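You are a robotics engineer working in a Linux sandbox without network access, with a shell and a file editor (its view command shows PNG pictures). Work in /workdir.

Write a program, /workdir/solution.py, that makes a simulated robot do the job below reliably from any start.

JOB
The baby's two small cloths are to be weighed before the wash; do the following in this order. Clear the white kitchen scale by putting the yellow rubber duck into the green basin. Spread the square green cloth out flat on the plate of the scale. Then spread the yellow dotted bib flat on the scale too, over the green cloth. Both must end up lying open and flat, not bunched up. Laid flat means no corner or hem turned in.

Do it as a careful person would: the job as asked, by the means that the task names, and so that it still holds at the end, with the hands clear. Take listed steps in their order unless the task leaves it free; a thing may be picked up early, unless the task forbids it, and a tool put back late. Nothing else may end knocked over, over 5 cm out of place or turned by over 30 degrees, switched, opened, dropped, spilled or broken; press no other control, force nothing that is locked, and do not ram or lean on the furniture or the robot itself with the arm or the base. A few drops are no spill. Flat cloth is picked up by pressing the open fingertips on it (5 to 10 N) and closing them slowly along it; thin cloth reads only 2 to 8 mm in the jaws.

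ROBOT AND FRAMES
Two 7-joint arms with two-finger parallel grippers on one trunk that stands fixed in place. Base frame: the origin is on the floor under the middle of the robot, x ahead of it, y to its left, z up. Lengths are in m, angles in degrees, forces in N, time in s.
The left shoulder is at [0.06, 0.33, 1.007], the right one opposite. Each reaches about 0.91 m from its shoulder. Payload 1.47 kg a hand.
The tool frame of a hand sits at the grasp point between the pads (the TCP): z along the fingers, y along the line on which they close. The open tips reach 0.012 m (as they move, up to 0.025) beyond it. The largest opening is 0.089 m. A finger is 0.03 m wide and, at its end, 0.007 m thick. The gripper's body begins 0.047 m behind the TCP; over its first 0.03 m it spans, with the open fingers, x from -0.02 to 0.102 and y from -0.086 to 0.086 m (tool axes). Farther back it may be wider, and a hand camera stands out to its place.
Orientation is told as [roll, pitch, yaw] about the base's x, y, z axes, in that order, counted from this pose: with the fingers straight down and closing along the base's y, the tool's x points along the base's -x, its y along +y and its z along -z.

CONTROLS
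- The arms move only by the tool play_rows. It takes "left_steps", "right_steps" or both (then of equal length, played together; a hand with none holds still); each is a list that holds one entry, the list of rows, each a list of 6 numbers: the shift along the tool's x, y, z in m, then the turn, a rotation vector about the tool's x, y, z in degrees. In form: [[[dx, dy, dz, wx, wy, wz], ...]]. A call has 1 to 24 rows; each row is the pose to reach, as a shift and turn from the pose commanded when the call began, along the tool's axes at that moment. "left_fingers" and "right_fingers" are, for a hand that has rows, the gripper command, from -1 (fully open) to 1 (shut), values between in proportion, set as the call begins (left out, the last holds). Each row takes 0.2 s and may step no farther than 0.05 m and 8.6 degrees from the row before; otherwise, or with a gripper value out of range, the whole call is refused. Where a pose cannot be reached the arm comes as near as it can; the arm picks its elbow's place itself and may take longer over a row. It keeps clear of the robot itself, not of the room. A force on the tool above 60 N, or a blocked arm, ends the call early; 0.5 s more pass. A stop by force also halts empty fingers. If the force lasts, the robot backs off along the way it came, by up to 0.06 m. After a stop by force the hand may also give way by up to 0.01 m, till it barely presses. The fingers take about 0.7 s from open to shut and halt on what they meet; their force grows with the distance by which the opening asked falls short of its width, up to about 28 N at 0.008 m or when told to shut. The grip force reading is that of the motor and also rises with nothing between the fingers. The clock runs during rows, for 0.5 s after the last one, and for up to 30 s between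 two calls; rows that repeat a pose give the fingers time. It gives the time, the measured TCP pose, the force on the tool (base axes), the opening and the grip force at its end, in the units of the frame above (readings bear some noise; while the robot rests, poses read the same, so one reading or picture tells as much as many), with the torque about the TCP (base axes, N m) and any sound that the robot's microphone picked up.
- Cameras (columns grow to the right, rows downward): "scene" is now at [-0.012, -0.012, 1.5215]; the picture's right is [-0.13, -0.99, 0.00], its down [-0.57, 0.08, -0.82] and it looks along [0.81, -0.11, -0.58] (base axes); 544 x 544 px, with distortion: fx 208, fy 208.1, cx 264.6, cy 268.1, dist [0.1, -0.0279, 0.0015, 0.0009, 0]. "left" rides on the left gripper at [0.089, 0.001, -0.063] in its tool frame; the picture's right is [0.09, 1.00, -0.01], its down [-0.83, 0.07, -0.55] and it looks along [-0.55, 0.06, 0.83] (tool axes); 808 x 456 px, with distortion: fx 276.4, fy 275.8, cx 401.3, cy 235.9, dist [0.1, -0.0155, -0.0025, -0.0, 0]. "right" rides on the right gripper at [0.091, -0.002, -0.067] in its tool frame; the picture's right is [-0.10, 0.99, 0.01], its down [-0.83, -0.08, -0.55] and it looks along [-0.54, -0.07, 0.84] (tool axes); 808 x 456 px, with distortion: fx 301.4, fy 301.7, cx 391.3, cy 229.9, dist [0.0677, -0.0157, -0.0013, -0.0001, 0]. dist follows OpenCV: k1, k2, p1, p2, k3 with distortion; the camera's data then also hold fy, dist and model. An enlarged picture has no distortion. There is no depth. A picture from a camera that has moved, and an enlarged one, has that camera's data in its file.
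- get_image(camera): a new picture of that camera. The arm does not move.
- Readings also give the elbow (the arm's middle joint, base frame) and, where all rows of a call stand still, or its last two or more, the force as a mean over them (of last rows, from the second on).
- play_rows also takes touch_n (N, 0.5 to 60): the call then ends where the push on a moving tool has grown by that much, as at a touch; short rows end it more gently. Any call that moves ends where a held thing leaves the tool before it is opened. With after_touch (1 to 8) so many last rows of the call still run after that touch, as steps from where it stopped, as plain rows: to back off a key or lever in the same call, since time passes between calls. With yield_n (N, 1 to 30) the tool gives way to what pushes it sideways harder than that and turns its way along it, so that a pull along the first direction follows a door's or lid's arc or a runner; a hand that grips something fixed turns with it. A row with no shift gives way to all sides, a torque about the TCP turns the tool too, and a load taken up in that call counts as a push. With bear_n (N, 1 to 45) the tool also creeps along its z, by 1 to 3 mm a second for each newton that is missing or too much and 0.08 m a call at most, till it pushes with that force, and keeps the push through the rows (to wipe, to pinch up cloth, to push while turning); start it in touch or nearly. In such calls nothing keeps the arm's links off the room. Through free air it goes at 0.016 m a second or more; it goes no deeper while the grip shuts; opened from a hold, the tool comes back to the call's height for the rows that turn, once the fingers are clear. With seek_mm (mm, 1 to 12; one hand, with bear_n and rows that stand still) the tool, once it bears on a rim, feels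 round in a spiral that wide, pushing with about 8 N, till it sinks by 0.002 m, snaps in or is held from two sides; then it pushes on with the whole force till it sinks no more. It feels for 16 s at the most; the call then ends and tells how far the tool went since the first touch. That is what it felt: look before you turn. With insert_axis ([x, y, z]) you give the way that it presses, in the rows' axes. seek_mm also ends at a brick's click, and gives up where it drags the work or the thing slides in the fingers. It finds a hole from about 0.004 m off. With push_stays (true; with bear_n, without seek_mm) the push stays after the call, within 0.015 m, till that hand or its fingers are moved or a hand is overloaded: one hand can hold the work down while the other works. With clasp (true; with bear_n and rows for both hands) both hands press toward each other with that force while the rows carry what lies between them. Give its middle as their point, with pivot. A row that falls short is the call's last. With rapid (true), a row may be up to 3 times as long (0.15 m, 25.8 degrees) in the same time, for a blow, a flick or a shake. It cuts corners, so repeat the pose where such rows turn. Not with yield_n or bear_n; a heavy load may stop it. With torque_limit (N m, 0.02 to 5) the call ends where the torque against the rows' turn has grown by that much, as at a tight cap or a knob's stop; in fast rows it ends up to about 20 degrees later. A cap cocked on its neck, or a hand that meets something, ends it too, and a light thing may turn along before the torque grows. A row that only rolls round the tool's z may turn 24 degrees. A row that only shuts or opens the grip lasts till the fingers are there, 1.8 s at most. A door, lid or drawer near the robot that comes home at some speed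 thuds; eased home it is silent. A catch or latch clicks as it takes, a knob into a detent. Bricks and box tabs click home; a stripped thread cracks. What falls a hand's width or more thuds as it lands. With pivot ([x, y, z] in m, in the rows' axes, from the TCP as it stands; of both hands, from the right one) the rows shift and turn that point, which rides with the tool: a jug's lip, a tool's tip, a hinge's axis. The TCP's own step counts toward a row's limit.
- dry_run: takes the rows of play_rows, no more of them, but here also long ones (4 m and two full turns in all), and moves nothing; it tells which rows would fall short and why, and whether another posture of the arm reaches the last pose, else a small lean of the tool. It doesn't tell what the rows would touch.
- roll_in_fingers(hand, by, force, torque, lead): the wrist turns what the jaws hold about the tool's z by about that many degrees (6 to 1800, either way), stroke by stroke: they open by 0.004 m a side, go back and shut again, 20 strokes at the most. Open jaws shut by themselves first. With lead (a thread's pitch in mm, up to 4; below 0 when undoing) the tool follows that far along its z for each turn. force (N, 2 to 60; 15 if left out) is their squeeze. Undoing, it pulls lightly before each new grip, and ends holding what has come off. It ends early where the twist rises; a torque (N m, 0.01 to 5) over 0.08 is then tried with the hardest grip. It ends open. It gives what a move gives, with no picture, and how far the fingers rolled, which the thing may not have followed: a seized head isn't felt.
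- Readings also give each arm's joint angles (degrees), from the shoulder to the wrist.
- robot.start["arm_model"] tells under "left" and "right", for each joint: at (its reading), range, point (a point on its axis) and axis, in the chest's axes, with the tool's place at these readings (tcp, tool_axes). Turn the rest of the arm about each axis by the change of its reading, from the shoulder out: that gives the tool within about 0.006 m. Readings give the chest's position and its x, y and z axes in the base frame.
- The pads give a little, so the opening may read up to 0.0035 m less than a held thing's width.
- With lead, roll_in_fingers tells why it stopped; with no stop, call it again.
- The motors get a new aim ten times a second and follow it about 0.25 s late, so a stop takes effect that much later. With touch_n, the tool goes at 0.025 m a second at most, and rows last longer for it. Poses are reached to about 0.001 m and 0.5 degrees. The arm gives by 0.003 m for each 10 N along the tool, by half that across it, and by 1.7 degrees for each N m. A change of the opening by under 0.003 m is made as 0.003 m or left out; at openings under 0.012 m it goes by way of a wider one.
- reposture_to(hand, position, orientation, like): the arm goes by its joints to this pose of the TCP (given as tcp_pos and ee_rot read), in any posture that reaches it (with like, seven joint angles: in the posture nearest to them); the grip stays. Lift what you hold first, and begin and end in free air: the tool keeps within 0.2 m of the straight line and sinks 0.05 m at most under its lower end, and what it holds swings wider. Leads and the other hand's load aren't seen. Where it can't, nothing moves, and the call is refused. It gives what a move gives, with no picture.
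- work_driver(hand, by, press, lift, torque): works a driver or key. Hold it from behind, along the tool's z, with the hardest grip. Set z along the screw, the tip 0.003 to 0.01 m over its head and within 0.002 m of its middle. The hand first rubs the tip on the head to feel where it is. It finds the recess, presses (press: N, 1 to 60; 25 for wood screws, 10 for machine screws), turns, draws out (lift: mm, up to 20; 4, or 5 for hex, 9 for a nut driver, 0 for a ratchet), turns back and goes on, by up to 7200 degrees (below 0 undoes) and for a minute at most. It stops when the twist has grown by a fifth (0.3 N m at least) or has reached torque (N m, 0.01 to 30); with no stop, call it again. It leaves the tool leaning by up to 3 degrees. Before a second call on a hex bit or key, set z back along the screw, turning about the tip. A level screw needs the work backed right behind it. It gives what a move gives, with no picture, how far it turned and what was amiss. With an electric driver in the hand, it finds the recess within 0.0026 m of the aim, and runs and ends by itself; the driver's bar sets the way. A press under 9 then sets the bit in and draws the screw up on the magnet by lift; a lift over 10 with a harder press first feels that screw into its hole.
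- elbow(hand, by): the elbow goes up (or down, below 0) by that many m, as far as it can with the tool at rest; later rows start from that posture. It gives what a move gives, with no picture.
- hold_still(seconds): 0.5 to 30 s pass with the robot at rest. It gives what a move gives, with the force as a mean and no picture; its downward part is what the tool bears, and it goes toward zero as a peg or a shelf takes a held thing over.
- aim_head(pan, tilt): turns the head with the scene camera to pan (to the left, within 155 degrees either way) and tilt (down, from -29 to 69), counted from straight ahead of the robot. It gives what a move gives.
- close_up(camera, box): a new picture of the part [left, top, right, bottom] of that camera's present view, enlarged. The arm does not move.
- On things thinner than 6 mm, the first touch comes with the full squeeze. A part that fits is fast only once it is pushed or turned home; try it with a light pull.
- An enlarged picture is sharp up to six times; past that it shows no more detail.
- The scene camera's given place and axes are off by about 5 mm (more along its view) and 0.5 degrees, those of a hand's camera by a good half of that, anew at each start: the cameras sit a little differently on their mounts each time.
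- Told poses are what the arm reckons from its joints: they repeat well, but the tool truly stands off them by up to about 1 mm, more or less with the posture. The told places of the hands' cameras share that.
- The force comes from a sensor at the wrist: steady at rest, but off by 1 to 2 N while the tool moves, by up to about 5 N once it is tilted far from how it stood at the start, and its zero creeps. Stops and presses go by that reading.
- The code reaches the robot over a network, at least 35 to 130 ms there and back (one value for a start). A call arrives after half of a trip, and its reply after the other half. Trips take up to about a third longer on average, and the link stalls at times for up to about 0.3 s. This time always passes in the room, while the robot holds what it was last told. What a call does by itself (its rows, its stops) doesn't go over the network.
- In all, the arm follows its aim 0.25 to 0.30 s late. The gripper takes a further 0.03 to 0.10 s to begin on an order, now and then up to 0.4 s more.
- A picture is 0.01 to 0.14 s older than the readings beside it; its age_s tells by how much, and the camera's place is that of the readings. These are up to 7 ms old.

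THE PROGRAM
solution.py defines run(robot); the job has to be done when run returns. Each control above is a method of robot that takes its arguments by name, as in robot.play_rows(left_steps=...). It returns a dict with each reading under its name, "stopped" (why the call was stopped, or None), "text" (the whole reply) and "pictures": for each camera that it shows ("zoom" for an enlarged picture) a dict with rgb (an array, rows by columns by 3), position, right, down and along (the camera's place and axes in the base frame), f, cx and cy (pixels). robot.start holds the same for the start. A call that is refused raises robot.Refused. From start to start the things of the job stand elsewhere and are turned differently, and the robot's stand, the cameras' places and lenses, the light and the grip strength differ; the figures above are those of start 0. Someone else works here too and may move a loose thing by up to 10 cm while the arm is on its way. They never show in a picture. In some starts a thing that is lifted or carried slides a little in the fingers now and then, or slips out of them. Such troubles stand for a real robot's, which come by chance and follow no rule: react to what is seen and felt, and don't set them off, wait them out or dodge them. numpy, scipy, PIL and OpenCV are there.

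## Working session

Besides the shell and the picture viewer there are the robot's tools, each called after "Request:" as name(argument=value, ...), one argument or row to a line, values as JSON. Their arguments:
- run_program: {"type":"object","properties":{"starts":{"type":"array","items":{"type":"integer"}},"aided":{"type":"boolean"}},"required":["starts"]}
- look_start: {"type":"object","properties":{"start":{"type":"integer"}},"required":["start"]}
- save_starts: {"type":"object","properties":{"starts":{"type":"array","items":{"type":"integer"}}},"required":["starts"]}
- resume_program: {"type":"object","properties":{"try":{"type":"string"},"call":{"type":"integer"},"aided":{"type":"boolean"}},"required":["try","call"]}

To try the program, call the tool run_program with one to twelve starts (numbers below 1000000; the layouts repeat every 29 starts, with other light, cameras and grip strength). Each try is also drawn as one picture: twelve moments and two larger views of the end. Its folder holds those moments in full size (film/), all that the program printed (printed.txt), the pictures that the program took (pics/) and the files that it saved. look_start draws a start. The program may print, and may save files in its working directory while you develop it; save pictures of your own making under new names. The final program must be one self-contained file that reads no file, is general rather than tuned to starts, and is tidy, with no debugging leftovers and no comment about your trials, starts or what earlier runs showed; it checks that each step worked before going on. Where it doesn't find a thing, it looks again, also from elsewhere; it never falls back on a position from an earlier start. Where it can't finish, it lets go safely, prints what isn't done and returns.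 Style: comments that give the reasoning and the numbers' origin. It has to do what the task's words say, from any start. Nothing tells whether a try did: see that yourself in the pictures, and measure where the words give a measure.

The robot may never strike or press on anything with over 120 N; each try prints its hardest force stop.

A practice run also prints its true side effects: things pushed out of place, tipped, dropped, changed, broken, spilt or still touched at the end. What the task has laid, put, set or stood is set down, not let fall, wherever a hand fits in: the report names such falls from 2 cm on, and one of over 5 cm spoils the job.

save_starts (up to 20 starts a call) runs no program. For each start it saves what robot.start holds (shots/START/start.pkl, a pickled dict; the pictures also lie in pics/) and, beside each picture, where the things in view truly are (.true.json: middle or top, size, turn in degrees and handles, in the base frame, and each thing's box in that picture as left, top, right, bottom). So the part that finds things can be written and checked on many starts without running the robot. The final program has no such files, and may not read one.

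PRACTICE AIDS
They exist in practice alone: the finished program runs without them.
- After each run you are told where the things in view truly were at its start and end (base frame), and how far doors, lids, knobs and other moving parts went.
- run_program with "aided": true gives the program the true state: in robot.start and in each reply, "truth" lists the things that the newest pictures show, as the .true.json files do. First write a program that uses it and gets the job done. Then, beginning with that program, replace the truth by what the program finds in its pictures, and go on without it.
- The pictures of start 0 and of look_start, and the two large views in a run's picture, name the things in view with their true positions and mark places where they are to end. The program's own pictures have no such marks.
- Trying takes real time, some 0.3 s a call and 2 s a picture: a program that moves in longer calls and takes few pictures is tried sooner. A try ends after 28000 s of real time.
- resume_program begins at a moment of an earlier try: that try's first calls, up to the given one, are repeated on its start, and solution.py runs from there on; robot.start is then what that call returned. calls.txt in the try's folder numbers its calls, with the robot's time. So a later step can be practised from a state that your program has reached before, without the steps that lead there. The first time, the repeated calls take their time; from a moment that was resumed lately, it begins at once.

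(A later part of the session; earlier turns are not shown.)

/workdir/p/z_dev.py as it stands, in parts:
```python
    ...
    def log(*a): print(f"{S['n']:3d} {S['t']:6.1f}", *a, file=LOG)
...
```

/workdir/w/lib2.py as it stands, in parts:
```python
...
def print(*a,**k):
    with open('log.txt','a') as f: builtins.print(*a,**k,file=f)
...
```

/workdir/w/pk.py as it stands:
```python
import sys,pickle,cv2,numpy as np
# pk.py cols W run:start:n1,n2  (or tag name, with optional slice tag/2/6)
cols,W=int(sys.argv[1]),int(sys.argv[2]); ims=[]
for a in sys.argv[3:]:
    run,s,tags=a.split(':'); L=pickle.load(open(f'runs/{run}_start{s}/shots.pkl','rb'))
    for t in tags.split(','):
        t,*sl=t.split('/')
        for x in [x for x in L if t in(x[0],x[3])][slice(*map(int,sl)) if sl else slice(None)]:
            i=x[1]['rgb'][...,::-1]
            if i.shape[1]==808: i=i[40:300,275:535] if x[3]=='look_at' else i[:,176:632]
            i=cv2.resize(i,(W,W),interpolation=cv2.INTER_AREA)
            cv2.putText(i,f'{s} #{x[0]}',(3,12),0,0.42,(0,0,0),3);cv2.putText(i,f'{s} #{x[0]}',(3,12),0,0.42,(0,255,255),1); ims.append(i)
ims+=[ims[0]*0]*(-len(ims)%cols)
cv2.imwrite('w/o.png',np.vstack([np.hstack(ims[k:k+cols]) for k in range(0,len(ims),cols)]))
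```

Request:
run_program(
  starts=[1,2,3,5,6,7,8,10,11,12,13,15],
  aided=true,
)

```text
start 1: the program ran to its end; ended at 175 s after 90 calls; force stops 0; side effects: none; picture: runs/012_start1/film.png
truly, at the start (base frame, m): rubber duck middle [0.532, 0.129, 0.82], turned -96.0 degrees; drip basin middle [0.587, -0.12, 0.815], turned 115.0 degrees; wiping cloth middle [0.729, 0.133, 0.77], its own corners [[0.663, 0.202, 0.77], [0.663, 0.071, 0.77], [0.792, 0.067, 0.772], [0.793, 0.197, 0.77]], 100% lying open; kitchen scale pan top [0.532, 0.129, 0.784], turned -96.0 degrees; baby bib middle [0.72, 0.295, 0.77], its own corners [[0.654, 0.342, 0.77], [0.667, 0.241, 0.77], [0.79, 0.251, 0.77], [0.777, 0.351, 0.77]], 100% lying open; kitchen scale tare button middle [0.428, 0.087, 0.785], slid to -0.0 (shut 0.0, open 0.002); kitchen scale middle [0.515, 0.131, 0.776], turned -96.0 degrees
truly, at the end (base frame, m): rubber duck middle [0.584, -0.114, 0.807], turned -95.0 degrees; drip basin middle [0.587, -0.12, 0.815], turned 115.0 degrees; wiping cloth middle [0.53, 0.127, 0.787], its own corners [[0.477, 0.206, 0.787], [0.453, 0.078, 0.788], [0.58, 0.05, 0.79], [0.605, 0.178, 0.787]], 100% lying open; kitchen scale pan top [0.532, 0.129, 0.784], turned -96.0 degrees; baby bib middle [0.689, 0.27, 0.775], its own corners [[0.645, 0.338, 0.777], [0.652, 0.239, 0.773], [0.763, 0.234, 0.784], [0.67, 0.237, 0.77]], 65% lying open; teething ring middle [0.673, 0.542, 0.774]; heated roller middle [0.726, 0.397, 0.796], turned -97.0 degrees; kitchen scale middle [0.515, 0.131, 0.776], turned -96.0 degrees; kitchen scale tare button middle [0.428, 0.087, 0.785], slid to -0.0 (shut 0.0, open 0.002); heated roller middle [0.749, 0.471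, 0.796], turned -86.0 degrees
truly, parts that move: kitchen scale tare button slides from 0 (shut) to 2 (open) mm: -0 at the start, -0 to -0 on the way, -0 at the end; roller heater switch turns from 0 (shut) to 18 (open) degrees: -0 at the start, -0 to -0 on the way, -0 at the end; baby clothes washer lid turns from 0 (shut) to 100 (open) degrees: -0 at the start, -0 to -0 on the way, -0 at the end; baby clothes washer timer turns from 0 (shut) to 270 (open) degrees: 0 at the start, 0 to 0 on the way, 0 at the end; top right drawer unit drawer slides from 0 (shut) to 470 (open) mm: 0 at the start, 0 to 0 on the way, 0 at the end; second right drawer unit drawer slides from 0 (shut) to 470 (open) mm: 0 at the start, 0 to 0 on the way, 0 at the end; third right drawer unit drawer slides from 0 (shut) to 470 (open) mm: 0 at the start, 0 to 0 on the way, 0 at the end; ultrasonic cleaner start button slides from 0 (shut) to 4 (open) mm: -0 at the start, -0 to -0 on the way, -0 at the end

start 2: the program ran to its end; ended at 137 s after 71 calls; force stops 0; side effects: none; picture: runs/012_start2/film.png
truly, at the start (base frame, m): rubber duck middle [0.508, 0.058, 0.802], turned -80.0 degrees; drip basin middle [0.459, -0.171, 0.797], turned -112.0 degrees; wiping cloth middle [0.688, 0.05, 0.753], its own corners [[0.632, 0.126, 0.753], [0.615, -0.002, 0.753], [0.741, -0.023, 0.755], [0.759, 0.104, 0.753]], 100% lying open; kitchen scale pan top [0.508, 0.058, 0.767], turned -80.0 degrees; baby bib middle [0.7, 0.21, 0.753], its own corners [[0.641, 0.263, 0.753], [0.641, 0.163, 0.753], [0.762, 0.157, 0.753], [0.762, 0.257, 0.753]], 100% lying open; kitchen scale tare button middle [0.42, -0.009, 0.768], slid to -0.0 (shut 0.0, open 0.002); baby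 clothes washer timer middle [0.65, -0.245, 0.788], turned to 0.0 degrees (shut 0.0, open 270.0); baby clothes washer lid middle [0.796, -0.254, 0.994], turned to -0.0 degrees (shut 0.0, open 100.0); kitchen scale middle [0.491, 0.055, 0.759], turned -80.0 degrees
truly, at the end (base frame, m): rubber duck middle [0.457, -0.164, 0.789], turned -81.0 degrees; drip basin middle [0.459, -0.171, 0.797], turned -112.0 degrees; wiping cloth middle [0.505, 0.057, 0.77], its own corners [[0.431, 0.114, 0.77], [0.449, -0.013, 0.77], [0.577, 0.001, 0.772], [0.559, 0.129, 0.77]], 100% lying open; kitchen scale pan top [0.508, 0.058, 0.767], turned -80.0 degrees; baby bib middle [0.674, 0.189, 0.756], its own corners [[0.614, 0.232, 0.753], [0.633, 0.134, 0.753], [0.712, 0.144, 0.753], [0.7, 0.243, 0.753]], 95% lying open; baby clothes washer timer middle [0.65, -0.245, 0.788], turned to 0.0 degrees (shut 0.0, open 270.0); teething ring middle [0.685, 0.457, 0.756]; heated roller middle [0.695, 0.313, 0.778], turned -109.0 degrees; heated roller middle [0.751, 0.378, 0.778], turned -93.0 degrees; baby clothes washer lid middle [0.796, -0.254, 0.994], turned to -0.0 degrees (shut 0.0, open 100.0); folded glasses middle [0.72, 0.586, 0.769], turned -93.0 degrees
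truly, parts that move: kitchen scale tare button slides from 0 (shut) to 2 (open) mm: -0 at the start, -0 to -0 on the way, -0 at the end; baby clothes washer timer turns from 0 (shut) to 270 (open) degrees: 0 at the start, 0 to 0 on the way, 0 at the end; baby clothes washer lid turns from 0 (shut) to 100 (open) degrees: -0 at the start, -0 to -0 on the way, -0 at the end; roller heater switch turns from 0 (shut) to 18 (open) degrees: -0 at the start, -0 to -0 on the way, -0 at the end; top right drawer unit drawer slides from 0 (shut) to 464 (open) mm: 0 at the start, 0 to 0 on the way, 0 at the end; second right drawer unit drawer slides from 0 (shut) to 464 (open) mm: 0 at the start, 0 to 0 on the way, 0 at the end; ultrasonic cleaner start button slides from 0 (shut) to 4 (open) mm: -0 at the start, -0 to -0 on the way, -0 at the end

start 3: the program ran to its end; ended at 118 s after 60 calls; force stops 0; side effects: none; picture: runs/012_start3/film.png
truly, at the start (base frame, m): rubber duck middle [0.504, -0.004, 0.801], turned -74.0 degrees; drip basin middle [0.502, -0.23, 0.796], turned 11.0 degrees; wiping cloth middle [0.684, 0.01, 0.753], its own corners [[0.618, 0.075, 0.753], [0.621, -0.052, 0.753], [0.747, -0.053, 0.755], [0.744, 0.073, 0.753]], 100% lying open; kitchen scale pan top [0.504, -0.004, 0.767], turned -74.0 degrees; baby bib middle [0.671, 0.167, 0.753], its own corners [[0.605, 0.21, 0.753], [0.621, 0.112, 0.753], [0.74, 0.125, 0.753], [0.724, 0.222, 0.753]], 100% lying open; kitchen scale tare button middle [0.426, -0.08, 0.768], slid to -0.0 (shut 0.0, open 0.002); kitchen scale middle [0.488, -0.008, 0.758], turned -74.0 degrees
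truly, at the end (base frame, m): rubber duck middle [0.499, -0.221, 0.789], turned -73.0 degrees; drip basin middle [0.502, -0.23, 0.796], turned 11.0 degrees; wiping cloth middle [0.51, -0.009, 0.771], its own corners [[0.438, 0.047, 0.769], [0.458, -0.078, 0.77], [0.556, -0.065, 0.785], [0.541, 0.057, 0.783]], 89% lying open; kitchen scale pan top [0.504, -0.004, 0.767], turned -74.0 degrees; baby bib middle [0.495, -0.004, 0.777], its own corners [[0.425, 0.023, 0.771], [0.457, -0.066, 0.775], [0.569, -0.029, 0.779], [0.534, 0.061, 0.785]], 100% lying open; teething ring middle [0.618, 0.405, 0.756]; folded glasses middle [0.633, 0.536, 0.769], turned -84.0 degrees; heated roller middle [0.695, 0.338, 0.778], turned -84.0 degrees; baby clothes washer timer middle [0.693, -0.284, 0.787], turned to 0.0 degrees (shut 0.0, open 270.0); ultrasonic cleaner start button middle [0.714, 0.502, 0.78], slid to -0.0 (shut 0.0, open 0.004); heated roller middle [0.701, 0.274, 0.778], turned -84.0 degrees; kitchen scale tare button middle [0.426, -0.08, 0.768], slid to -0.0 (shut 0.0, open 0.002); measuring jug middle [0.604, 0.737, 0.817], turned -84.0 degrees; ultrasonic cleaner lid middle [0.781, 0.579, 0.86], turned to -0.0 degrees (shut 0.0, open 100.0); heated roller middle [0.793, 0.353, 0.829], turned -84.0 degrees
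truly, parts that move: kitchen scale tare button slides from 0 (shut) to 2 (open) mm: -0 at the start, -0 to -0 on the way, -0 at the end; ultrasonic cleaner start button slides from 0 (shut) to 4 (open) mm: -0 at the start, -0 to -0 on the way, -0 at the end; ultrasonic cleaner lid turns from 0 (shut) to 100 (open) degrees: -0 at the start, -0 to -0 on the way, -0 at the end; baby clothes washer timer turns from 0 (shut) to 270 (open) degrees: 0 at the start, 0 to 0 on the way, 0 at the end; roller heater switch turns from 0 (shut) to 18 (open) degrees: -0 at the start, -0 to -0 on the way, -0 at the end; baby clothes washer lid turns from 0 (shut) to 100 (open) degrees: -0 at the start, -0 to -0 on the way, -0 at the end; top right drawer unit drawer slides from 0 (shut) to 457 (open) mm: 0 at the start, 0 to 0 on the way, 0 at the end; second right drawer unit drawer slides from 0 (shut) to 457 (open) mm: 0 at the start, 0 to 0 on the way, 0 at the end

start 5: the program ran to its end; ended at 128 s after 62 calls; force stops 0; side effects: none; picture: runs/012_start5/film.png
truly, at the start (base frame, m): rubber duck middle [0.571, -0.09, 0.825], turned -96.0 degrees; drip basin middle [0.54, -0.306, 0.819], turned -109.0 degrees; wiping cloth middle [0.759, -0.105, 0.774], its own corners [[0.702, -0.027, 0.774], [0.684, -0.158, 0.775], [0.812, -0.181, 0.777], [0.832, -0.051, 0.774]], 100% lying open; kitchen scale pan top [0.571, -0.09, 0.789], turned -96.0 degrees; baby bib middle [0.773, 0.057, 0.774], its own corners [[0.713, 0.113, 0.774], [0.712, 0.011, 0.774], [0.836, 0.003, 0.774], [0.837, 0.105, 0.774]], 100% lying open; kitchen scale tare button middle [0.466, -0.131, 0.79], slid to -0.0 (shut 0.0, open 0.002); kitchen scale middle [0.554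, -0.088, 0.78], turned -96.0 degrees
truly, at the end (base frame, m): rubber duck middle [0.541, -0.298, 0.811], turned -96.0 degrees; drip basin middle [0.54, -0.306, 0.819], turned -109.0 degrees; wiping cloth middle [0.567, -0.094, 0.793], its own corners [[0.51, -0.017, 0.791], [0.494, -0.147, 0.792], [0.619, -0.166, 0.803], [0.635, -0.04, 0.805]], 95% lying open; kitchen scale pan top [0.571, -0.09, 0.789], turned -96.0 degrees; baby bib middle [0.564, -0.092, 0.801], its own corners [[0.511, -0.031, 0.797], [0.499, -0.131, 0.797], [0.619, -0.152, 0.808], [0.631, -0.052, 0.809]], 100% lying open; kitchen scale tare button middle [0.466, -0.131, 0.79], slid to -0.0 (shut 0.0, open 0.002); baby clothes washer timer middle [0.717, -0.407, 0.81], turned to 0.0 degrees (shut 0.0, open 270.0); kitchen scale middle [0.554, -0.088, 0.78], turned -96.0 degrees
truly, parts that move: kitchen scale tare button slides from 0 (shut) to 2 (open) mm: -0 at the start, -0 to -0 on the way, -0 at the end; baby clothes washer timer turns from 0 (shut) to 270 (open) degrees: 0 at the start, 0 to 0 on the way, 0 at the end; roller heater switch turns from 0 (shut) to 18 (open) degrees: -0 at the start, -0 to -0 on the way, -0 at the end; baby clothes washer lid turns from 0 (shut) to 100 (open) degrees: -0 at the start, -0 to -0 on the way, -0 at the end; top right drawer unit drawer slides from 0 (shut) to 474 (open) mm: 0 at the start, 0 to 0 on the way, 0 at the end; second right drawer unit drawer slides from 0 (shut) to 474 (open) mm: 0 at the start, 0 to 0 on the way, 0 at the end; ultrasonic cleaner start button slides from 0 (shut) to 4 (open) mm: -0 at the start, -0 to -0 on the way, -0 at the end

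start 6: the program ran to its end; ended at 142 s after 71 calls; force stops 0; side effects: none; picture: runs/012_start6/film.png
truly, at the start (base frame, m): rubber duck middle [0.56, 0.164, 0.803], turned -84.0 degrees; drip basin middle [0.562, -0.048, 0.798], turned -89.0 degrees; wiping cloth middle [0.741, 0.194, 0.755], its own corners [[0.674, 0.258, 0.755], [0.678, 0.131, 0.755], [0.804, 0.131, 0.757], [0.801, 0.258, 0.755]], 100% lying open; kitchen scale pan top [0.56, 0.164, 0.769], turned -84.0 degrees; baby bib middle [0.727, 0.35, 0.755], its own corners [[0.661, 0.393, 0.755], [0.677, 0.296, 0.755], [0.796, 0.309, 0.755], [0.78, 0.406, 0.755]], 100% lying open; kitchen scale tare button middle [0.469, 0.104, 0.77], slid to -0.0 (shut 0.0, open 0.002); kitchen scale middle [0.543, 0.162, 0.76], turned -84.0 degrees
truly, at the end (base frame, m): rubber duck middle [0.558, -0.041, 0.79], turned -84.0 degrees; drip basin middle [0.562, -0.048, 0.798], turned -89.0 degrees; wiping cloth middle [0.559, 0.156, 0.772], its own corners [[0.494, 0.222, 0.771], [0.495, 0.095, 0.772], [0.62, 0.092, 0.774], [0.62, 0.218, 0.771]], 100% lying open; kitchen scale pan top [0.56, 0.164, 0.769], turned -84.0 degrees; baby bib middle [0.702, 0.325, 0.758], its own corners [[0.648, 0.376, 0.755], [0.653, 0.28, 0.755], [0.756, 0.273, 0.758], [0.73, 0.367, 0.754]], 96% lying open; kitchen scale middle [0.543, 0.162, 0.76], turned -84.0 degrees; kitchen scale tare button middle [0.469, 0.104, 0.77], slid to -0.0 (shut 0.0, open 0.002); teething ring middle [0.673, 0.587, 0.758]; heated roller middle [0.756, 0.457, 0.78], turned -84.0 degrees; heated roller middle [0.749, 0.521, 0.78], turned -84.0 degrees
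truly, parts that move: kitchen scale tare button slides from 0 (shut) to 2 (open) mm: -0 at the start, -0 to -0 on the way, -0 at the end; roller heater switch turns from 0 (shut) to 18 (open) degrees: -0 at the start, -0 to -0 on the way, -0 at the end; baby clothes washer timer turns from 0 (shut) to 270 (open) degrees: 0 at the start, 0 to 0 on the way, 0 at the end; baby clothes washer lid turns from 0 (shut) to 100 (open) degrees: -0 at the start, -0 to -0 on the way, -0 at the end; top right drawer unit drawer slides from 0 (shut) to 456 (open) mm: 0 at the start, 0 to 0 on the way, 0 at the end; second right drawer unit drawer slides from 0 (shut) to 456 (open) mm: 0 at the start, 0 to 0 on the way, 0 at the end; third right drawer unit drawer slides from 0 (shut) to 456 (open) mm: 0 at the start, 0 to 0 on the way, 0 at the end

start 7: the program ran to its end; ended at 155 s after 80 calls; force stops 0; side effects: none; picture: runs/012_start7/film.png
truly, at the start (base frame, m): rubber duck middle [0.534, 0.054, 0.82], turned -91.0 degrees; drip basin middle [0.528, -0.176, 0.814], turned -83.0 degrees; wiping cloth middle [0.707, 0.081, 0.77], its own corners [[0.642, 0.151, 0.77], [0.639, 0.021, 0.77], [0.769, 0.014, 0.772], [0.772, 0.144, 0.77]], 100% lying open; kitchen scale pan top [0.534, 0.054, 0.784], turned -91.0 degrees; baby bib middle [0.702, 0.243, 0.77], its own corners [[0.636, 0.29, 0.77], [0.647, 0.19, 0.77], [0.77, 0.197, 0.77], [0.759, 0.297, 0.77]], 100% lying open; kitchen scale tare button middle [0.435, 0.004, 0.785], slid to -0.0 (shut 0.0, open 0.002); kitchen scale middle [0.517, 0.054, 0.776], turned -91.0 degrees; baby clothes washer timer middle [0.702, -0.22, 0.805], turned to 0.0 degrees (shut 0.0, open 270.0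)
truly, at the end (base frame, m): rubber duck middle [0.53, -0.166, 0.807], turned -96.0 degrees; drip basin middle [0.528, -0.176, 0.814], turned -83.0 degrees; wiping cloth middle [0.532, 0.053, 0.787], its own corners [[0.468, 0.124, 0.787], [0.464, -0.007, 0.787], [0.593, -0.015, 0.789], [0.597, 0.114, 0.787]], 100% lying open; kitchen scale pan top [0.534, 0.054, 0.784], turned -91.0 degrees; baby bib middle [0.674, 0.212, 0.775], its own corners [[0.631, 0.276, 0.771], [0.614, 0.177, 0.77], [0.72, 0.149, 0.781], [0.704, 0.247, 0.769]], 96% lying open; teething ring middle [0.659, 0.489, 0.773]; heated roller middle [0.734, 0.417, 0.796], turned -87.0 degrees; folded glasses middle [0.681, 0.623, 0.787], turned -87.0 degrees; baby clothes washer timer middle [0.702, -0.22, 0.805], turned to 0.0 degrees (shut 0.0, open 270.0); heated roller middle [0.762, 0.343, 0.796], turned -80.0 degrees
truly, parts that move: kitchen scale tare button slides from 0 (shut) to 2 (open) mm: -0 at the start, -0 to -0 on the way, -0 at the end; baby clothes washer timer turns from 0 (shut) to 270 (open) degrees: 0 at the start, 0 to 0 on the way, 0 at the end; roller heater switch turns from 0 (shut) to 18 (open) degrees: -0 at the start, -0 to -0 on the way, -0 at the end; baby clothes washer lid turns from 0 (shut) to 100 (open) degrees: -0 at the start, -0 to -0 on the way, -0 at the end; top right drawer unit drawer slides from 0 (shut) to 469 (open) mm: 0 at the start, 0 to 0 on the way, 0 at the end; second right drawer unit drawer slides from 0 (shut) to 469 (open) mm: 0 at the start, 0 to 0 on the way, 0 at the end; ultrasonic cleaner start button slides from 0 (shut) to 4 (open) mm: -0 at the start, -0 to -0 on the way, -0 at the end

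start 8: the program ran to its end; ended at 105 s after 83 calls; force stops 0; side effects: duck on the floor; picture: runs/012_start8/film.png
truly, at the start (base frame, m): rubber duck middle [0.509, 0.123, 0.809], turned -76.0 degrees; drip basin middle [0.504, -0.104, 0.804], turned -89.0 degrees; wiping cloth middle [0.687, 0.147, 0.76], its own corners [[0.624, 0.215, 0.76], [0.621, 0.087, 0.76], [0.747, 0.08, 0.762], [0.751, 0.208, 0.76]], 100% lying open; kitchen scale pan top [0.509, 0.123, 0.774], turned -76.0 degrees; baby bib middle [0.682, 0.305, 0.76], its own corners [[0.618, 0.351, 0.76], [0.629, 0.253, 0.76], [0.749, 0.26, 0.76], [0.738, 0.358, 0.76]], 100% lying open; kitchen scale tare button middle [0.428, 0.05, 0.775], slid to -0.0 (shut 0.0, open 0.002); kitchen scale middle [0.493, 0.119, 0.766], turned -76.0 degrees; baby clothes washer timer middle [0.682, -0.148, 0.794], turned to 0.0 degrees (shut 0.0, open 270.0)
truly, at the end (base frame, m): drip basin middle [0.504, -0.104, 0.804], turned -89.0 degrees; wiping cloth middle [0.687, 0.147, 0.76], its own corners [[0.624, 0.215, 0.76], [0.621, 0.087, 0.76], [0.747, 0.08, 0.762], [0.751, 0.208, 0.76]], 100% lying open; kitchen scale pan top [0.509, 0.123, 0.774], turned -76.0 degrees; baby bib middle [0.682, 0.305, 0.76], its own corners [[0.618, 0.351, 0.76], [0.629, 0.253, 0.76], [0.749, 0.26, 0.76], [0.738, 0.358, 0.76]], 100% lying open; teething ring middle [0.64, 0.546, 0.763]; heated roller middle [0.705, 0.41, 0.785], turned -77.0 degrees; heated roller middle [0.714, 0.476, 0.785], turned -87.0 degrees; kitchen scale middle [0.493, 0.119, 0.766], turned -76.0 degrees; folded glasses middle [0.661, 0.677, 0.776], turned -87.0 degrees; kitchen scale tare button middle [0.428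, 0.05, 0.775], slid to -0.0 (shut 0.0, open 0.002)
truly, parts that move: kitchen scale tare button slides from 0 (shut) to 2 (open) mm: -0 at the start, -0 to -0 on the way, -0 at the end; baby clothes washer timer turns from 0 (shut) to 270 (open) degrees: 0 at the start, 0 to 0 on the way, 0 at the end; roller heater switch turns from 0 (shut) to 18 (open) degrees: -0 at the start, -0 to -0 on the way, -0 at the end; baby clothes washer lid turns from 0 (shut) to 100 (open) degrees: -0 at the start, -0 to -0 on the way, -0 at the end; top right drawer unit drawer slides from 0 (shut) to 459 (open) mm: 0 at the start, 0 to 0 on the way, 0 at the end; second right drawer unit drawer slides from 0 (shut) to 459 (open) mm: 0 at the start, 0 to 0 on the way, 0 at the end
CRASH

start 10: the program ran to its end; ended at 168 s after 86 calls; force stops 0; side effects: none; picture: runs/012_start10/film.png
truly, at the start (base frame, m): rubber duck middle [0.482, 0.062, 0.819], turned -66.0 degrees; drip basin middle [0.521, -0.191, 0.813], turned -75.0 degrees; wiping cloth middle [0.669, 0.068, 0.769], its own corners [[0.601, 0.135, 0.769], [0.603, 0.005, 0.769], [0.733, 0.003, 0.771], [0.731, 0.133, 0.769]], 100% lying open; kitchen scale pan top [0.482, 0.062, 0.783], turned -66.0 degrees; baby bib middle [0.656, 0.229, 0.769], its own corners [[0.589, 0.274, 0.769], [0.604, 0.174, 0.769], [0.726, 0.186, 0.769], [0.711, 0.286, 0.769]], 100% lying open; kitchen scale middle [0.466, 0.056, 0.774], turned -66.0 degrees; kitchen scale tare button middle [0.413, -0.025, 0.784], slid to -0.0 (shut 0.0, open 0.002); heated roller middle [0.672, 0.325, 0.794], turned -93.0 degrees
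truly, at the end (base frame, m): rubber duck middle [0.52, -0.183, 0.805], turned -66.0 degrees; drip basin middle [0.522, -0.191, 0.813], turned -75.0 degrees; wiping cloth middle [0.488, 0.041, 0.786], its own corners [[0.399, 0.069, 0.786], [0.457, -0.045, 0.785], [0.574, 0.011, 0.788], [0.515, 0.127, 0.786]], 100% lying open; kitchen scale pan top [0.482, 0.062, 0.783], turned -66.0 degrees; baby bib middle [0.632, 0.201, 0.772], its own corners [[0.572, 0.235, 0.769], [0.609, 0.146, 0.769], [0.672, 0.154, 0.77], [0.624, 0.239, 0.769]], 76% lying open; teething ring middle [0.603, 0.473, 0.772]; heated roller middle [0.681, 0.405, 0.794], turned -85.0 degrees; folded glasses middle [0.619, 0.608, 0.785], turned -85.0 degrees; heated roller middle [0.672, 0.325, 0.794], turned -93.0 degrees; baby clothes washer timer middle [0.676, -0.232, 0.804], turned to 0.0 degrees (shut 0.0, open 270.0); ultrasonic cleaner start button middle [0.702, 0.573, 0.796], slid to -0.0 (shut 0.0, open 0.004); heated roller middle [0.782, 0.419, 0.846], turned -85.0 degrees; heated roller middle [0.789, 0.348, 0.846], turned -85.0 degrees
truly, parts that move: kitchen scale tare button slides from 0 (shut) to 2 (open) mm: -0 at the start, -0 to -0 on the way, -0 at the end; ultrasonic cleaner start button slides from 0 (shut) to 4 (open) mm: -0 at the start, -0 to -0 on the way, -0 at the end; baby clothes washer timer turns from 0 (shut) to 270 (open) degrees: 0 at the start, 0 to 0 on the way, 0 at the end; roller heater switch turns from 0 (shut) to 18 (open) degrees: -0 at the start, -0 to -0 on the way, -0 at the end; baby clothes washer lid turns from 0 (shut) to 100 (open) degrees: -0 at the start, -0 to -0 on the way, -0 at the end; top right drawer unit drawer slides from 0 (shut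) to 468 (open) mm: 0 at the start, 0 to 0 on the way, 0 at the end; second right drawer unit drawer slides from 0 (shut) to 468 (open) mm: 0 at the start, 0 to 0 on the way, 0 at the end

start 11: the program ran to its end; ended at 249 s after 129 calls; force stops 0; side effects: none; picture: runs/012_start11/film.png
truly, at the start (base frame, m): rubber duck middle [0.558, 0.081, 0.805], turned -76.0 degrees; drip basin middle [0.592, -0.151, 0.8], turned -89.0 degrees; wiping cloth middle [0.741, 0.077, 0.756], its own corners [[0.675, 0.143, 0.756], [0.677, 0.015, 0.757], [0.804, 0.013, 0.759], [0.803, 0.141, 0.757]], 100% lying open; kitchen scale pan top [0.558, 0.081, 0.77], turned -76.0 degrees; baby bib middle [0.73, 0.235, 0.756], its own corners [[0.664, 0.279, 0.756], [0.679, 0.181, 0.756], [0.798, 0.193, 0.756], [0.784, 0.29, 0.756]], 100% lying open; kitchen scale middle [0.542, 0.077, 0.762], turned -76.0 degrees; kitchen scale tare button middle [0.477, 0.008, 0.771], slid to -0.0 (shut 0.0, open 0.002)
truly, at the end (base frame, m): rubber duck middle [0.591, -0.137, 0.792], turned -78.0 degrees; drip basin middle [0.592, -0.151, 0.8], turned -89.0 degrees; wiping cloth middle [0.556, 0.075, 0.773], its own corners [[0.479, 0.128, 0.773], [0.504, 0.003, 0.773], [0.629, 0.024, 0.775], [0.605, 0.149, 0.773]], 100% lying open; kitchen scale pan top [0.558, 0.081, 0.77], turned -76.0 degrees; baby bib middle [0.553, 0.079, 0.779], its own corners [[0.483, 0.116, 0.778], [0.508, 0.021, 0.78], [0.625, 0.043, 0.779], [0.601, 0.138, 0.778]], 100% lying open; teething ring middle [0.679, 0.475, 0.76]; folded glasses middle [0.695, 0.606, 0.773], turned -85.0 degrees; heated roller middle [0.755, 0.407, 0.781], turned -85.0 degrees
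truly, parts that move: kitchen scale tare button slides from 0 (shut) to 2 (open) mm: -0 at the start, -0 to -0 on the way, -0 at the end; roller heater switch turns from 0 (shut) to 18 (open) degrees: -0 at the start, -0 to -0 on the way, -0 at the end; baby clothes washer timer turns from 0 (shut) to 270 (open) degrees: 0 at the start, 0 to 0 on the way, 0 at the end; baby clothes washer lid turns from 0 (shut) to 100 (open) degrees: -0 at the start, -0 to -0 on the way, -0 at the end; top right drawer unit drawer slides from 0 (shut) to 459 (open) mm: 0 at the start, 0 to 0 on the way, 0 at the end; second right drawer unit drawer slides from 0 (shut) to 459 (open) mm: 0 at the start, 0 to 0 on the way, 0 at the end; third right drawer unit drawer slides from 0 (shut) to 459 (open) mm: 0 at the start, 0 to 0 on the way, 0 at the end; ultrasonic cleaner start button slides from 0 (shut) to 4 (open) mm: -0 at the start, -0 to -0 on the way, -0 at the end

start 12: the program ran to its end; ended at 178 s after 89 calls; force stops 0; side effects: none; picture: runs/012_start12/film.png
truly, at the start (base frame, m): rubber duck middle [0.51, -0.101, 0.802], turned -100.0 degrees; drip basin middle [0.492, -0.344, 0.797], turned -108.0 degrees; wiping cloth middle [0.693, -0.095, 0.753], its own corners [[0.635, -0.02, 0.753], [0.62, -0.148, 0.753], [0.747, -0.168, 0.755], [0.763, -0.04, 0.753]], 100% lying open; kitchen scale pan top [0.51, -0.101, 0.767], turned -100.0 degrees; baby bib middle [0.702, 0.065, 0.753], its own corners [[0.642, 0.118, 0.753], [0.644, 0.017, 0.753], [0.765, 0.013, 0.753], [0.764, 0.113, 0.753]], 100% lying open; kitchen scale tare button middle [0.405, -0.135, 0.768], slid to -0.0 (shut 0.0, open 0.002); kitchen scale middle [0.494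, -0.098, 0.758], turned -100.0 degrees; baby clothes washer timer middle [0.659, -0.391, 0.788], turned to 0.0 degrees (shut 0.0, open 270.0)
truly, at the end (base frame, m): rubber duck middle [0.493, -0.338, 0.789], turned -100.0 degrees; drip basin middle [0.492, -0.344, 0.797], turned -108.0 degrees; wiping cloth middle [0.525, -0.104, 0.77], its own corners [[0.468, -0.028, 0.77], [0.452, -0.156, 0.77], [0.578, -0.177, 0.773], [0.595, -0.049, 0.77]], 100% lying open; kitchen scale pan top [0.51, -0.101, 0.767], turned -100.0 degrees; baby bib middle [0.678, 0.037, 0.756], its own corners [[0.644, 0.106, 0.753], [0.614, 0.013, 0.753], [0.717, -0.034, 0.761], [0.713, 0.063, 0.753]], 95% lying open; baby clothes washer timer middle [0.659, -0.391, 0.788], turned to 0.0 degrees (shut 0.0, open 270.0); kitchen scale tare button middle [0.405, -0.135, 0.768], slid to -0.0 (shut 0.0, open 0.002); folded glasses middle [0.717, 0.442, 0.769], turned -92.0 degrees; teething ring middle [0.684, 0.312, 0.756]; baby clothes washer lid middle [0.805, -0.398, 0.994], turned to -0.0 degrees (shut 0.0, open 100.0); kitchen scale middle [0.494, -0.098, 0.758], turned -100.0 degrees; measuring jug middle [0.717, 0.648, 0.818], turned -92.0 degrees
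truly, parts that move: kitchen scale tare button slides from 0 (shut) to 2 (open) mm: -0 at the start, -0 to -0 on the way, -0 at the end; baby clothes washer timer turns from 0 (shut) to 270 (open) degrees: 0 at the start, 0 to 0 on the way, 0 at the end; baby clothes washer lid turns from 0 (shut) to 100 (open) degrees: -0 at the start, -0 to -0 on the way, -0 at the end; roller heater switch turns from 0 (shut) to 18 (open) degrees: -0 at the start, -0 to -0 on the way, -0 at the end; top right drawer unit drawer slides from 0 (shut) to 464 (open) mm: 0 at the start, 0 to 0 on the way, 0 at the end; second right drawer unit drawer slides from 0 (shut) to 464 (open) mm: 0 at the start, 0 to 0 on the way, 0 at the end; third right drawer unit drawer slides from 0 (shut) to 464 (open) mm: 0 at the start, 0 to 0 on the way, 0 at the end; ultrasonic cleaner start button slides from 0 (shut) to 4 (open) mm: -0 at the start, -0 to -0 on the way, -0 at the end

start 13: the program ran to its end; ended at 140 s after 71 calls; force stops 0; side effects: none; picture: runs/012_start13/film.png
truly, at the start (base frame, m): rubber duck middle [0.545, 0.118, 0.82], turned -91.0 degrees; drip basin middle [0.545, -0.125, 0.815], turned -93.0 degrees; wiping cloth middle [0.723, 0.137, 0.771], its own corners [[0.661, 0.208, 0.771], [0.654, 0.079, 0.771], [0.782, 0.068, 0.773], [0.79, 0.197, 0.771]], 100% lying open; kitchen scale pan top [0.545, 0.118, 0.785], turned -91.0 degrees; baby bib middle [0.722, 0.297, 0.771], its own corners [[0.659, 0.346, 0.771], [0.667, 0.246, 0.771], [0.789, 0.25, 0.771], [0.78, 0.35, 0.771]], 100% lying open; kitchen scale tare button middle [0.447, 0.068, 0.786], slid to -0.0 (shut 0.0, open 0.002); kitchen scale middle [0.528, 0.119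, 0.776], turned -91.0 degrees; baby clothes washer timer middle [0.71, -0.161, 0.805], turned to 0.0 degrees (shut 0.0, open 270.0); heated roller middle [0.718, 0.393, 0.796], turned -41.0 degrees
truly, at the end (base frame, m): rubber duck middle [0.544, -0.116, 0.807], turned -90.0 degrees; drip basin middle [0.545, -0.125, 0.815], turned -93.0 degrees; wiping cloth middle [0.54, 0.116, 0.788], its own corners [[0.479, 0.189, 0.788], [0.471, 0.06, 0.788], [0.598, 0.046, 0.79], [0.607, 0.175, 0.788]], 100% lying open; kitchen scale pan top [0.545, 0.118, 0.785], turned -91.0 degrees; baby bib middle [0.697, 0.272, 0.774], its own corners [[0.647, 0.328, 0.771], [0.647, 0.229, 0.771], [0.732, 0.216, 0.771], [0.72, 0.314, 0.771]], 89% lying open; heated roller middle [0.718, 0.393, 0.796], turned -41.0 degrees; teething ring middle [0.687, 0.543, 0.774]; kitchen scale middle [0.528, 0.119, 0.776], turned -91.0 degrees; heated roller middle [0.759, 0.47, 0.796], turned -89.0 degrees; kitchen scale tare button middle [0.447, 0.068, 0.786], slid to -0.0 (shut 0.0, open 0.002)
truly, parts that move: kitchen scale tare button slides from 0 (shut) to 2 (open) mm: -0 at the start, -0 to -0 on the way, -0 at the end; baby clothes washer timer turns from 0 (shut) to 270 (open) degrees: 0 at the start, 0 to 0 on the way, 0 at the end; roller heater switch turns from 0 (shut) to 18 (open) degrees: -0 at the start, -0 to -0 on the way, -0 at the end; baby clothes washer lid turns from 0 (shut) to 100 (open) degrees: -0 at the start, -0 to -0 on the way, -0 at the end; top right drawer unit drawer slides from 0 (shut) to 465 (open) mm: 0 at the start, 0 to 0 on the way, 0 at the end; second right drawer unit drawer slides from 0 (shut) to 465 (open) mm: 0 at the start, 0 to 0 on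 the way, 0 at the end; third right drawer unit drawer slides from 0 (shut) to 465 (open) mm: 0 at the start, 0 to 0 on the way, 0 at the end; ultrasonic cleaner start button slides from 0 (shut) to 4 (open) mm: -0 at the start, -0 to -0 on the way, -0 at the end

start 15: the program ran to its end; ended at 155 s after 80 calls; force stops 0; side effects: none; picture: runs/012_start15/film.png
truly, at the start (base frame, m): rubber duck middle [0.515, 0.152, 0.807], turned -93.0 degrees; drip basin middle [0.548, -0.087, 0.802], turned -84.0 degrees; wiping cloth middle [0.704, 0.149, 0.757], its own corners [[0.637, 0.216, 0.757], [0.639, 0.086, 0.758], [0.768, 0.085, 0.76], [0.766, 0.214, 0.758]], 100% lying open; kitchen scale pan top [0.515, 0.152, 0.771], turned -93.0 degrees; baby bib middle [0.692, 0.31, 0.757], its own corners [[0.625, 0.354, 0.758], [0.64, 0.255, 0.757], [0.762, 0.267, 0.757], [0.747, 0.366, 0.757]], 100% lying open; kitchen scale tare button middle [0.414, 0.105, 0.772], slid to -0.0 (shut 0.0, open 0.002); kitchen scale middle [0.498, 0.153, 0.763], turned -93.0 degrees
truly, at the end (base frame, m): rubber duck middle [0.546, -0.076, 0.794], turned -93.0 degrees; drip basin middle [0.548, -0.087, 0.802], turned -84.0 degrees; wiping cloth middle [0.51, 0.15, 0.775], its own corners [[0.45, 0.223, 0.774], [0.44, 0.093, 0.774], [0.568, 0.08, 0.777], [0.578, 0.209, 0.774]], 100% lying open; kitchen scale pan top [0.515, 0.152, 0.771], turned -93.0 degrees; baby bib middle [0.667, 0.289, 0.76], its own corners [[0.618, 0.346, 0.758], [0.613, 0.246, 0.757], [0.698, 0.233, 0.757], [0.701, 0.333, 0.757]], 95% lying open; teething ring middle [0.64, 0.553, 0.761]; kitchen scale middle [0.498, 0.153, 0.763], turned -93.0 degrees; heated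 roller middle [0.708, 0.401, 0.783], turned -87.0 degrees; heated roller middle [0.717, 0.485, 0.783], turned -85.0 degrees; kitchen scale tare button middle [0.414, 0.105, 0.772], slid to -0.0 (shut 0.0, open 0.002); folded glasses middle [0.655, 0.687, 0.774], turned -85.0 degrees
truly, parts that move: kitchen scale tare button slides from 0 (shut) to 2 (open) mm: -0 at the start, -0 to -0 on the way, -0 at the end; roller heater switch turns from 0 (shut) to 18 (open) degrees: -0 at the start, -0 to -0 on the way, -0 at the end; baby clothes washer timer turns from 0 (shut) to 270 (open) degrees: 0 at the start, 0 to 0 on the way, 0 at the end; baby clothes washer lid turns from 0 (shut) to 100 (open) degrees: -0 at the start, -0 to -0 on the way, -0 at the end; top right drawer unit drawer slides from 0 (shut) to 467 (open) mm: 0 at the start, 0 to 0 on the way, 0 at the end; second right drawer unit drawer slides from 0 (shut) to 467 (open) mm: 0 at the start, 0 to 0 on the way, 0 at the end
```

```bash
cd /workdir; cat > w/rec2.py <<'E'
import sys,glob,json
for f in sorted(glob.glob(f'runs/{sys.argv[1]}_*/log.txt')):
    print(f.split('start')[1].split('/')[0],end=':')
    for l in open(f):
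        if ' REC ' in l:
            r=json.loads(l.split(' REC ')[1]); v=r['v']
            d=f"w{v[0]*1e3:.0f} l{v[2][0]} i{v[3]*1e3:.0f} H{(v[4] or 0)*1e3:.0f} r{v[5]*1e3:.0f}"+''.join(f' {x}' for x in v[6:]) if len(v)>3 else str(v)
            print(('\n  ' if r['tag'][:2]=='on' else ' | ')+f"{r['tag']}#{l.split()[0]} {d} g{r['gap']} {r['open']} t{r['top']}"+(f" e{r['e'][0]},{r['e'][1]}" if r['tag'][:2]=='on' else '')+(f" G{r['G']}{r['Ge']}" if r['G']<1 or max(map(abs,r['Ge']))>9 else ''),end='')
        if 'UNF' in l or 'Error' in l: print(' ',l.strip(),end='')
    print()
E
python3 w/rec2.py 012; python3 w/lg.py 012 | cut -c1-90
```

```text
1:
  on0#60 w34 l4 i-5 H0 r21 g3 1.0 t5 e-9,-5 | off0#68 w16 l12 i-2 H75 r12 g3 1.0 t7 G1.0[15, -3]
  on1#78 w34 l4 i-1 H72 r21 g7 1.0 t8 e-22,-5 | off1#89 w20 l0 i-2 H75 r12 g75 0.65 t27
10:
  on0#60 w34 l0 i-1 H0 r16 g20 0.98 t17 e-1,-2 | stroke#67 [1, 2] g21 1.0 t13 G1.0[-2, -15] | spreader#74 [1, 2] g11 1.0 t10 G1.0[-3, -21] | off0#85 w16 l0 i-2 H75 r12 g56 0.76 t17 G1.0[-5, -21]
11:
  on0#67 w34 l4 i-5 H95 r21 g2 1.0 t3 e-9,-3 | off0#75 w16 l12 i-2 H75 r12 g2 1.0 t3 G1.0[15, -3]
  on1#85 w34 l0 i-5 H72 r16 g3 1.0 t6 e-24,-6 G1.0[-11, -7] | off1#93 w20 l0 i-2 H75 r12 g2 1.0 t6 G1.0[1, -10]
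  on2#103 w26 l0 i-1 H95 r21 g25 1.0 t25 e-11,-4 | spreader#110 [2, 4] g5 1.0 t3 | off2#118 w16 l12 i-2 H75 r12 g4 1.0 t3 G1.0[7, -12]
  on3#128 w34 l0 i-1 H0 r16 g3 1.0 t5 e-4,-1
12:
  on0#59 w26 l0 i-5 H95 r21 g1 1.0 t3 e-6,-1 | off0#67 w16 l0 i-2 H75 r12 g1 1.0 t3 G1.0[21, 2]
  on1#77 w26 l0 i-1 H72 r16 g2 1.0 t3 e-11,-2 G1.0[14, 1] | off1#88 w20 l12 i-2 H75 r12 g42 0.95 t17 G1.0[13, 1]
13:
  on0#59 w34 l4 i-5 H72 r21 g2 1.0 t5 e-7,-4 | off0#70 w16 l12 i-2 H75 r12 g48 0.89 t17
15:
  on0#68 w34 l0 i-5 H0 r16 g3 1.0 t6 e-7,-2 | off0#79 w20 l0 i-2 H75 r12 g49 0.95 t15
2:
  on0#59 w34 l0 i-5 H95 r21 g2 1.0 t4 e-10,0 | off0#70 w20 l0 i-2 H75 r12 g51 0.95 t18
3:
  on0#59 w34 l4 i-1 H72 r16 g5 1.0 t14 e-7,3 G0.89[-7, -4]
5:
  on0#61 w26 l0 i-5 H72 r16 g3 1.0 t21 e-6,-2 G0.95[-6, -3]
6:
  on0#59 w26 l0 i-5 H95 r16 g3 1.0 t19 e-6,-3 G0.97[1, -8] | off0#70 w16 l0 i-2 H75 r12 g43 0.96 t19
7:
  on0#68 w34 l0 i-5 H0 r21 g2 1.0 t5 e-8,-2 | off0#79 w16 l12 i-2 H75 r12 g48 0.96 t24
8:
1: dz+2 D B G <l-1 w6.0> #47g:g3/1.0/t8/5,-1 B <l5 w4.3> #60b:g3/1.0/t12/-9,-5 <l-12 w0.0>
10: dz+2 D B G <l0 w5.6> #47g:g2/1.0/t7/2,1 B <l7 w6.4> #60b:g20/0.98/t24/-1,-2 #67b:g21/1
11: dz+2 d- D B G <l0 w3.6> #55g:g2/1.0/t7/4,-3 B <l7 w4.4> #67b:g2/1.0/t11/-9,-3 <l10 w0.
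12: dz+3 D B G <l-8 w3.9> #47g:g1/1.0/t7/6,2 B <l-1 w3.7> #59b:g1/1.0/t11/-6,-1 <l-12 w0.0
13: dz+2 D B G <l-4 w4.3> #47g:g2/1.0/t7/1,-2 B <l3 w7.5> #59b:g2/1.0/t12/-7,-4 <l-5 w2.0>
15: dz+1 d- D B G <l0 w4.0> #55g:g2/1.0/t7/2,-1 B <l7 w4.4> #68b:g3/1.0/t13/-7,-2 <l-4 w2.
2: dz+2 D B G <l-9 w3.6> #47g:g3/1.0/t7/5,-0 B <l-2 w4.3> #59b:g2/1.0/t11/-10,0 <l8 w2.6> 
3: dz+2 D B G <l0 w3.7> #47g:g3/1.0/t7/6,-5 B <l8 w6.9> #59b:g5/1.0/t21/-7,3(G0.89)
5: dz+3 D B G <r-10 w3.7> #49g:g2/1.0/t7/8,-3 B <l-3 w3.7> #61b:g3/1.0/t28/-6,-2(G0.95)
6: dz+2 D B G <l0 w4.1> #47g:g2/1.0/t7/3,-7 B <l8 w3.7> #59b:g3/1.0/t26/-6,-3(G0.97) <l2 w
7: dz+2 d- D B G <l-2 w7.9> #55g:g2/1.0/t7/3,-1 B <l5 w4.3> #68b:g2/1.0/t12/-8,-2 <l-5 w2.
8: dz+2 Dslip Dslip d- d- d- d- d- d- CRASH
```

```bash
cd /workdir && sed -n '/survey/,$p' runs/012_start8/log.txt | sed -n '5,48p' | sed 's/\[[-0-9, ]*\] stopped/ stopped/; s/ \[[-0-9, ]*\] *$//' | cut -c1-175; python3 - <<'E'
import pickle
for x in pickle.load(open('runs/012_start8/shots.pkl','rb'))[6:18]:
    d=x[2]['rubber duck']; print(x[0],d['centre'],d['yaw'],d['tilt'],end=' | ')
E
python3 w/pk.py 5 250 012:8:$(python3 -c "
import pickle
print(','.join(x[0] for x in pickle.load(open('runs/012_start8/shots.pkl','rb'))[7:17]))")
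```

```text
 16   24.4 find_duck [0.506 -0.104 0.799] -> None 
 16   24.4 measure_basin  -> False 
 17   26.5    . r 6 [0.4982, 0.0656, 0.9428] [-0.1, 20.8, -89.8] [-0.2, 0.3, -0.1] 0.0888 0.0
 18   26.5 find_duck [0.498 0.127 0.816] -> ([0.511 0.123 0.816],109.3) 
 19   29.2    . r 5 [0.513, 0.1179, 0.8761] [0.2, 18.0, -71.1] [-0.2, -0.2, -0.2] 0.0888 0.0
 20   29.2 find_duck [0.498 0.127 0.816] -> ([0.511 0.124 0.816],105.8) 
 21   32.8    . r 14 [0.5132, 0.1179, 0.81] [0.1, 18.0, -70.7] [0.1, 0.1, 0.0] 0.0888 0.0
 22   34.6    . r 1 [0.5131, 0.1179, 0.81] [0.1, 18.0, -70.7] [0.2, -0.2, 0.1] 0.0631 27.8
 22   34.6 take_duck [0.498 0.127 0.812] -> right 
 23   36.3    . r 5 [0.5132, 0.1172, 0.9066] [-0.2, 18.1, -70.8] [-0.1, -0.4, 0.0] 0.0353 2.7  stopped in row 5 (right hand): the held thing left the tool; the commanded 
 23   36.3 put_duck_in_basin right -> False 
 24   41.8    . r 24 [0.513, 0.1176, 0.8359] [-0.2, 18.1, -70.8] [0.1, -0.4, 0.0] 0.0 22.8
 25   45.1    . r 24 [0.5132, 0.1172, 0.8016] [-0.2, 18.1, -70.8] [0.1, 0.1, 0.6] 0.0 22.9  stopped in row 14 (right hand): the force on the tool changed by as much as
 26   46.8    . r 1 [0.5129, 0.1169, 0.8016] [-0.2, 18.1, -70.8] [0.0, 0.1, -0.2] 0.0888 0.0
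 27   49.9    . r 11 [0.506, -0.1647, 1.0099] [-0.1, 21.1, -90.2] [-0.6, 0.4, -0.1] 0.0888 0.0
 28   49.9 find_basin [0.506 -0.104 0.759] -> ([0.506 -0.102 0.759],0.1133,0.09024) 
 28   49.9 find_duck [0.506 -0.102 0.799] -> None 
 28   49.9 measure_basin  -> False 
 29   53.0    . r 7 [0.4005, -0.4193, 1.0296] [0.0, 14.9, -89.9] [-0.3, 0.1, -0.3] 0.0888 0.1
 32   54.1 find_duck (0.66,0.05,0.8093) -> ([0.497 0.187 0.809],129.1) 
 32   54.1 search_duck  -> [0.497 0.187 0.809] 
 33   58.0    . r 15 [0.497, 0.1273, 0.9433] [0.1, 21.0, -89.7] [0.1, 0.3, 0.0] 0.0888 0.0
 34   58.0 find_duck [0.497 0.187 0.816] -> ([0.503 0.183 0.816],105.2) 
 35   60.6    . r 5 [0.5047, 0.1764, 0.876] [0.2, 18.1, -74.9] [-0.1, 0.0, 0.0] 0.0888 0.0
 36   60.6 find_duck [0.497 0.187 0.816] -> ([0.502 0.184 0.816],102.6) 
 37   64.2    . r 14 [0.5029, 0.1772, 0.8101] [0.1, 18.1, -74.9] [-0.2, -0.1, 0.2] 0.0888 0.2
 38   66.1    . r 1 [0.5034, 0.1771, 0.8101] [-0.2, 18.2, -75.0] [-0.3, 0.2, 0.0] 0.0631 28.1
 38   66.1 take_duck [0.497 0.187 0.809] -> right 
 39   67.8    . r 5 [0.503, 0.1771, 0.9089] [-0.3, 18.1, -75.0] [-0.4, 0.0, -0.6] 0.0631 28.1
 40   69.3    . r 10 [0.5042, 0.0653, 0.9091] [0.2, 18.1, -74.9] [-0.7, 0.3, 0.0] 0.0 14.3  stopped in row 5 (right hand): the held thing left the tool; the commanded 
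 40   69.3 put_duck_in_basin right -> False 
 41   70.7    . r 1 [0.5044, 0.065, 0.9093] [0.0, 18.0, -75.0] [-0.4, 0.0, 0.0] 0.0888 0.0
 42   72.8    . r 7 [0.5052, -0.1627, 1.0095] [0.1, 21.2, -89.9] [-0.4, 0.3, 0.1] 0.0888 0.1
 43   72.8 find_basin [0.506 -0.102 0.759] -> ([0.506 -0.104 0.759],0.1114,0.08874) 
 43   72.8 find_duck [0.506 -0.104 0.799] -> None 
 43   72.8 measure_basin  -> False 
 44   75.9    . r 7 [0.4014, -0.4191, 1.0299] [-0.1, 14.9, -90.1] [-0.5, 0.5, -0.1] 0.0888 0.1
 47   77.0 find_duck (0.66,0.05,0.8093) -> ([0.468 -0.335 0.809],122.5) 
 47   77.0 search_duck  -> [0.468 -0.335 0.809] 
 48   79.7    . r 4 [0.4663, -0.397, 0.9261] [0.1, 21.0, -90.1] [-0.3, 0.5, -0.1] 0.0888 0.1
 49   79.7 find_duck [0.468 -0.335 0.799] -> ([0.549 -0.401 0.799],171.7) 
 49   79.7 take_duck [0.468 -0.335 0.809] -> None 
 50   81.5    . r 4 [0.3997, -0.4198, 1.0296] [0.3, 14.9, -89.8] [0.3, 0.1, -0.2] 0.0888 0.1
 53   82.5 find_duck (0.66,0.05,0.8093) -> ([0.468 -0.335 0.809],122.5) 
16 [0.509, 0.123, 0.809] -76.0 0 | 18 [0.509, 0.123, 0.809] -76.0 0 | 20 [0.509, 0.123, 0.809] -76.0 0 | 28 [0.5, 0.183, 0.809] -78.0 0 | 31 [0.5, 0.183, 0.809] -78.0 0 | 32 [0.5, 0.183, 0.809] -78.0 0 | 34 [0.5, 0.183, 0.809] -78.0 0 | 36 [0.5, 0.183, 0.809] -78.0 0 | 43 [0.196, 0.07, 0.076] 105.0 93 | 46 [0.196, 0.07, 0.076] 105.0 93 | 47 [0.196, 0.07, 0.076] 105.0 93 | 49 [0.196, 0.07, 0.076] 105.0 93 | 
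```

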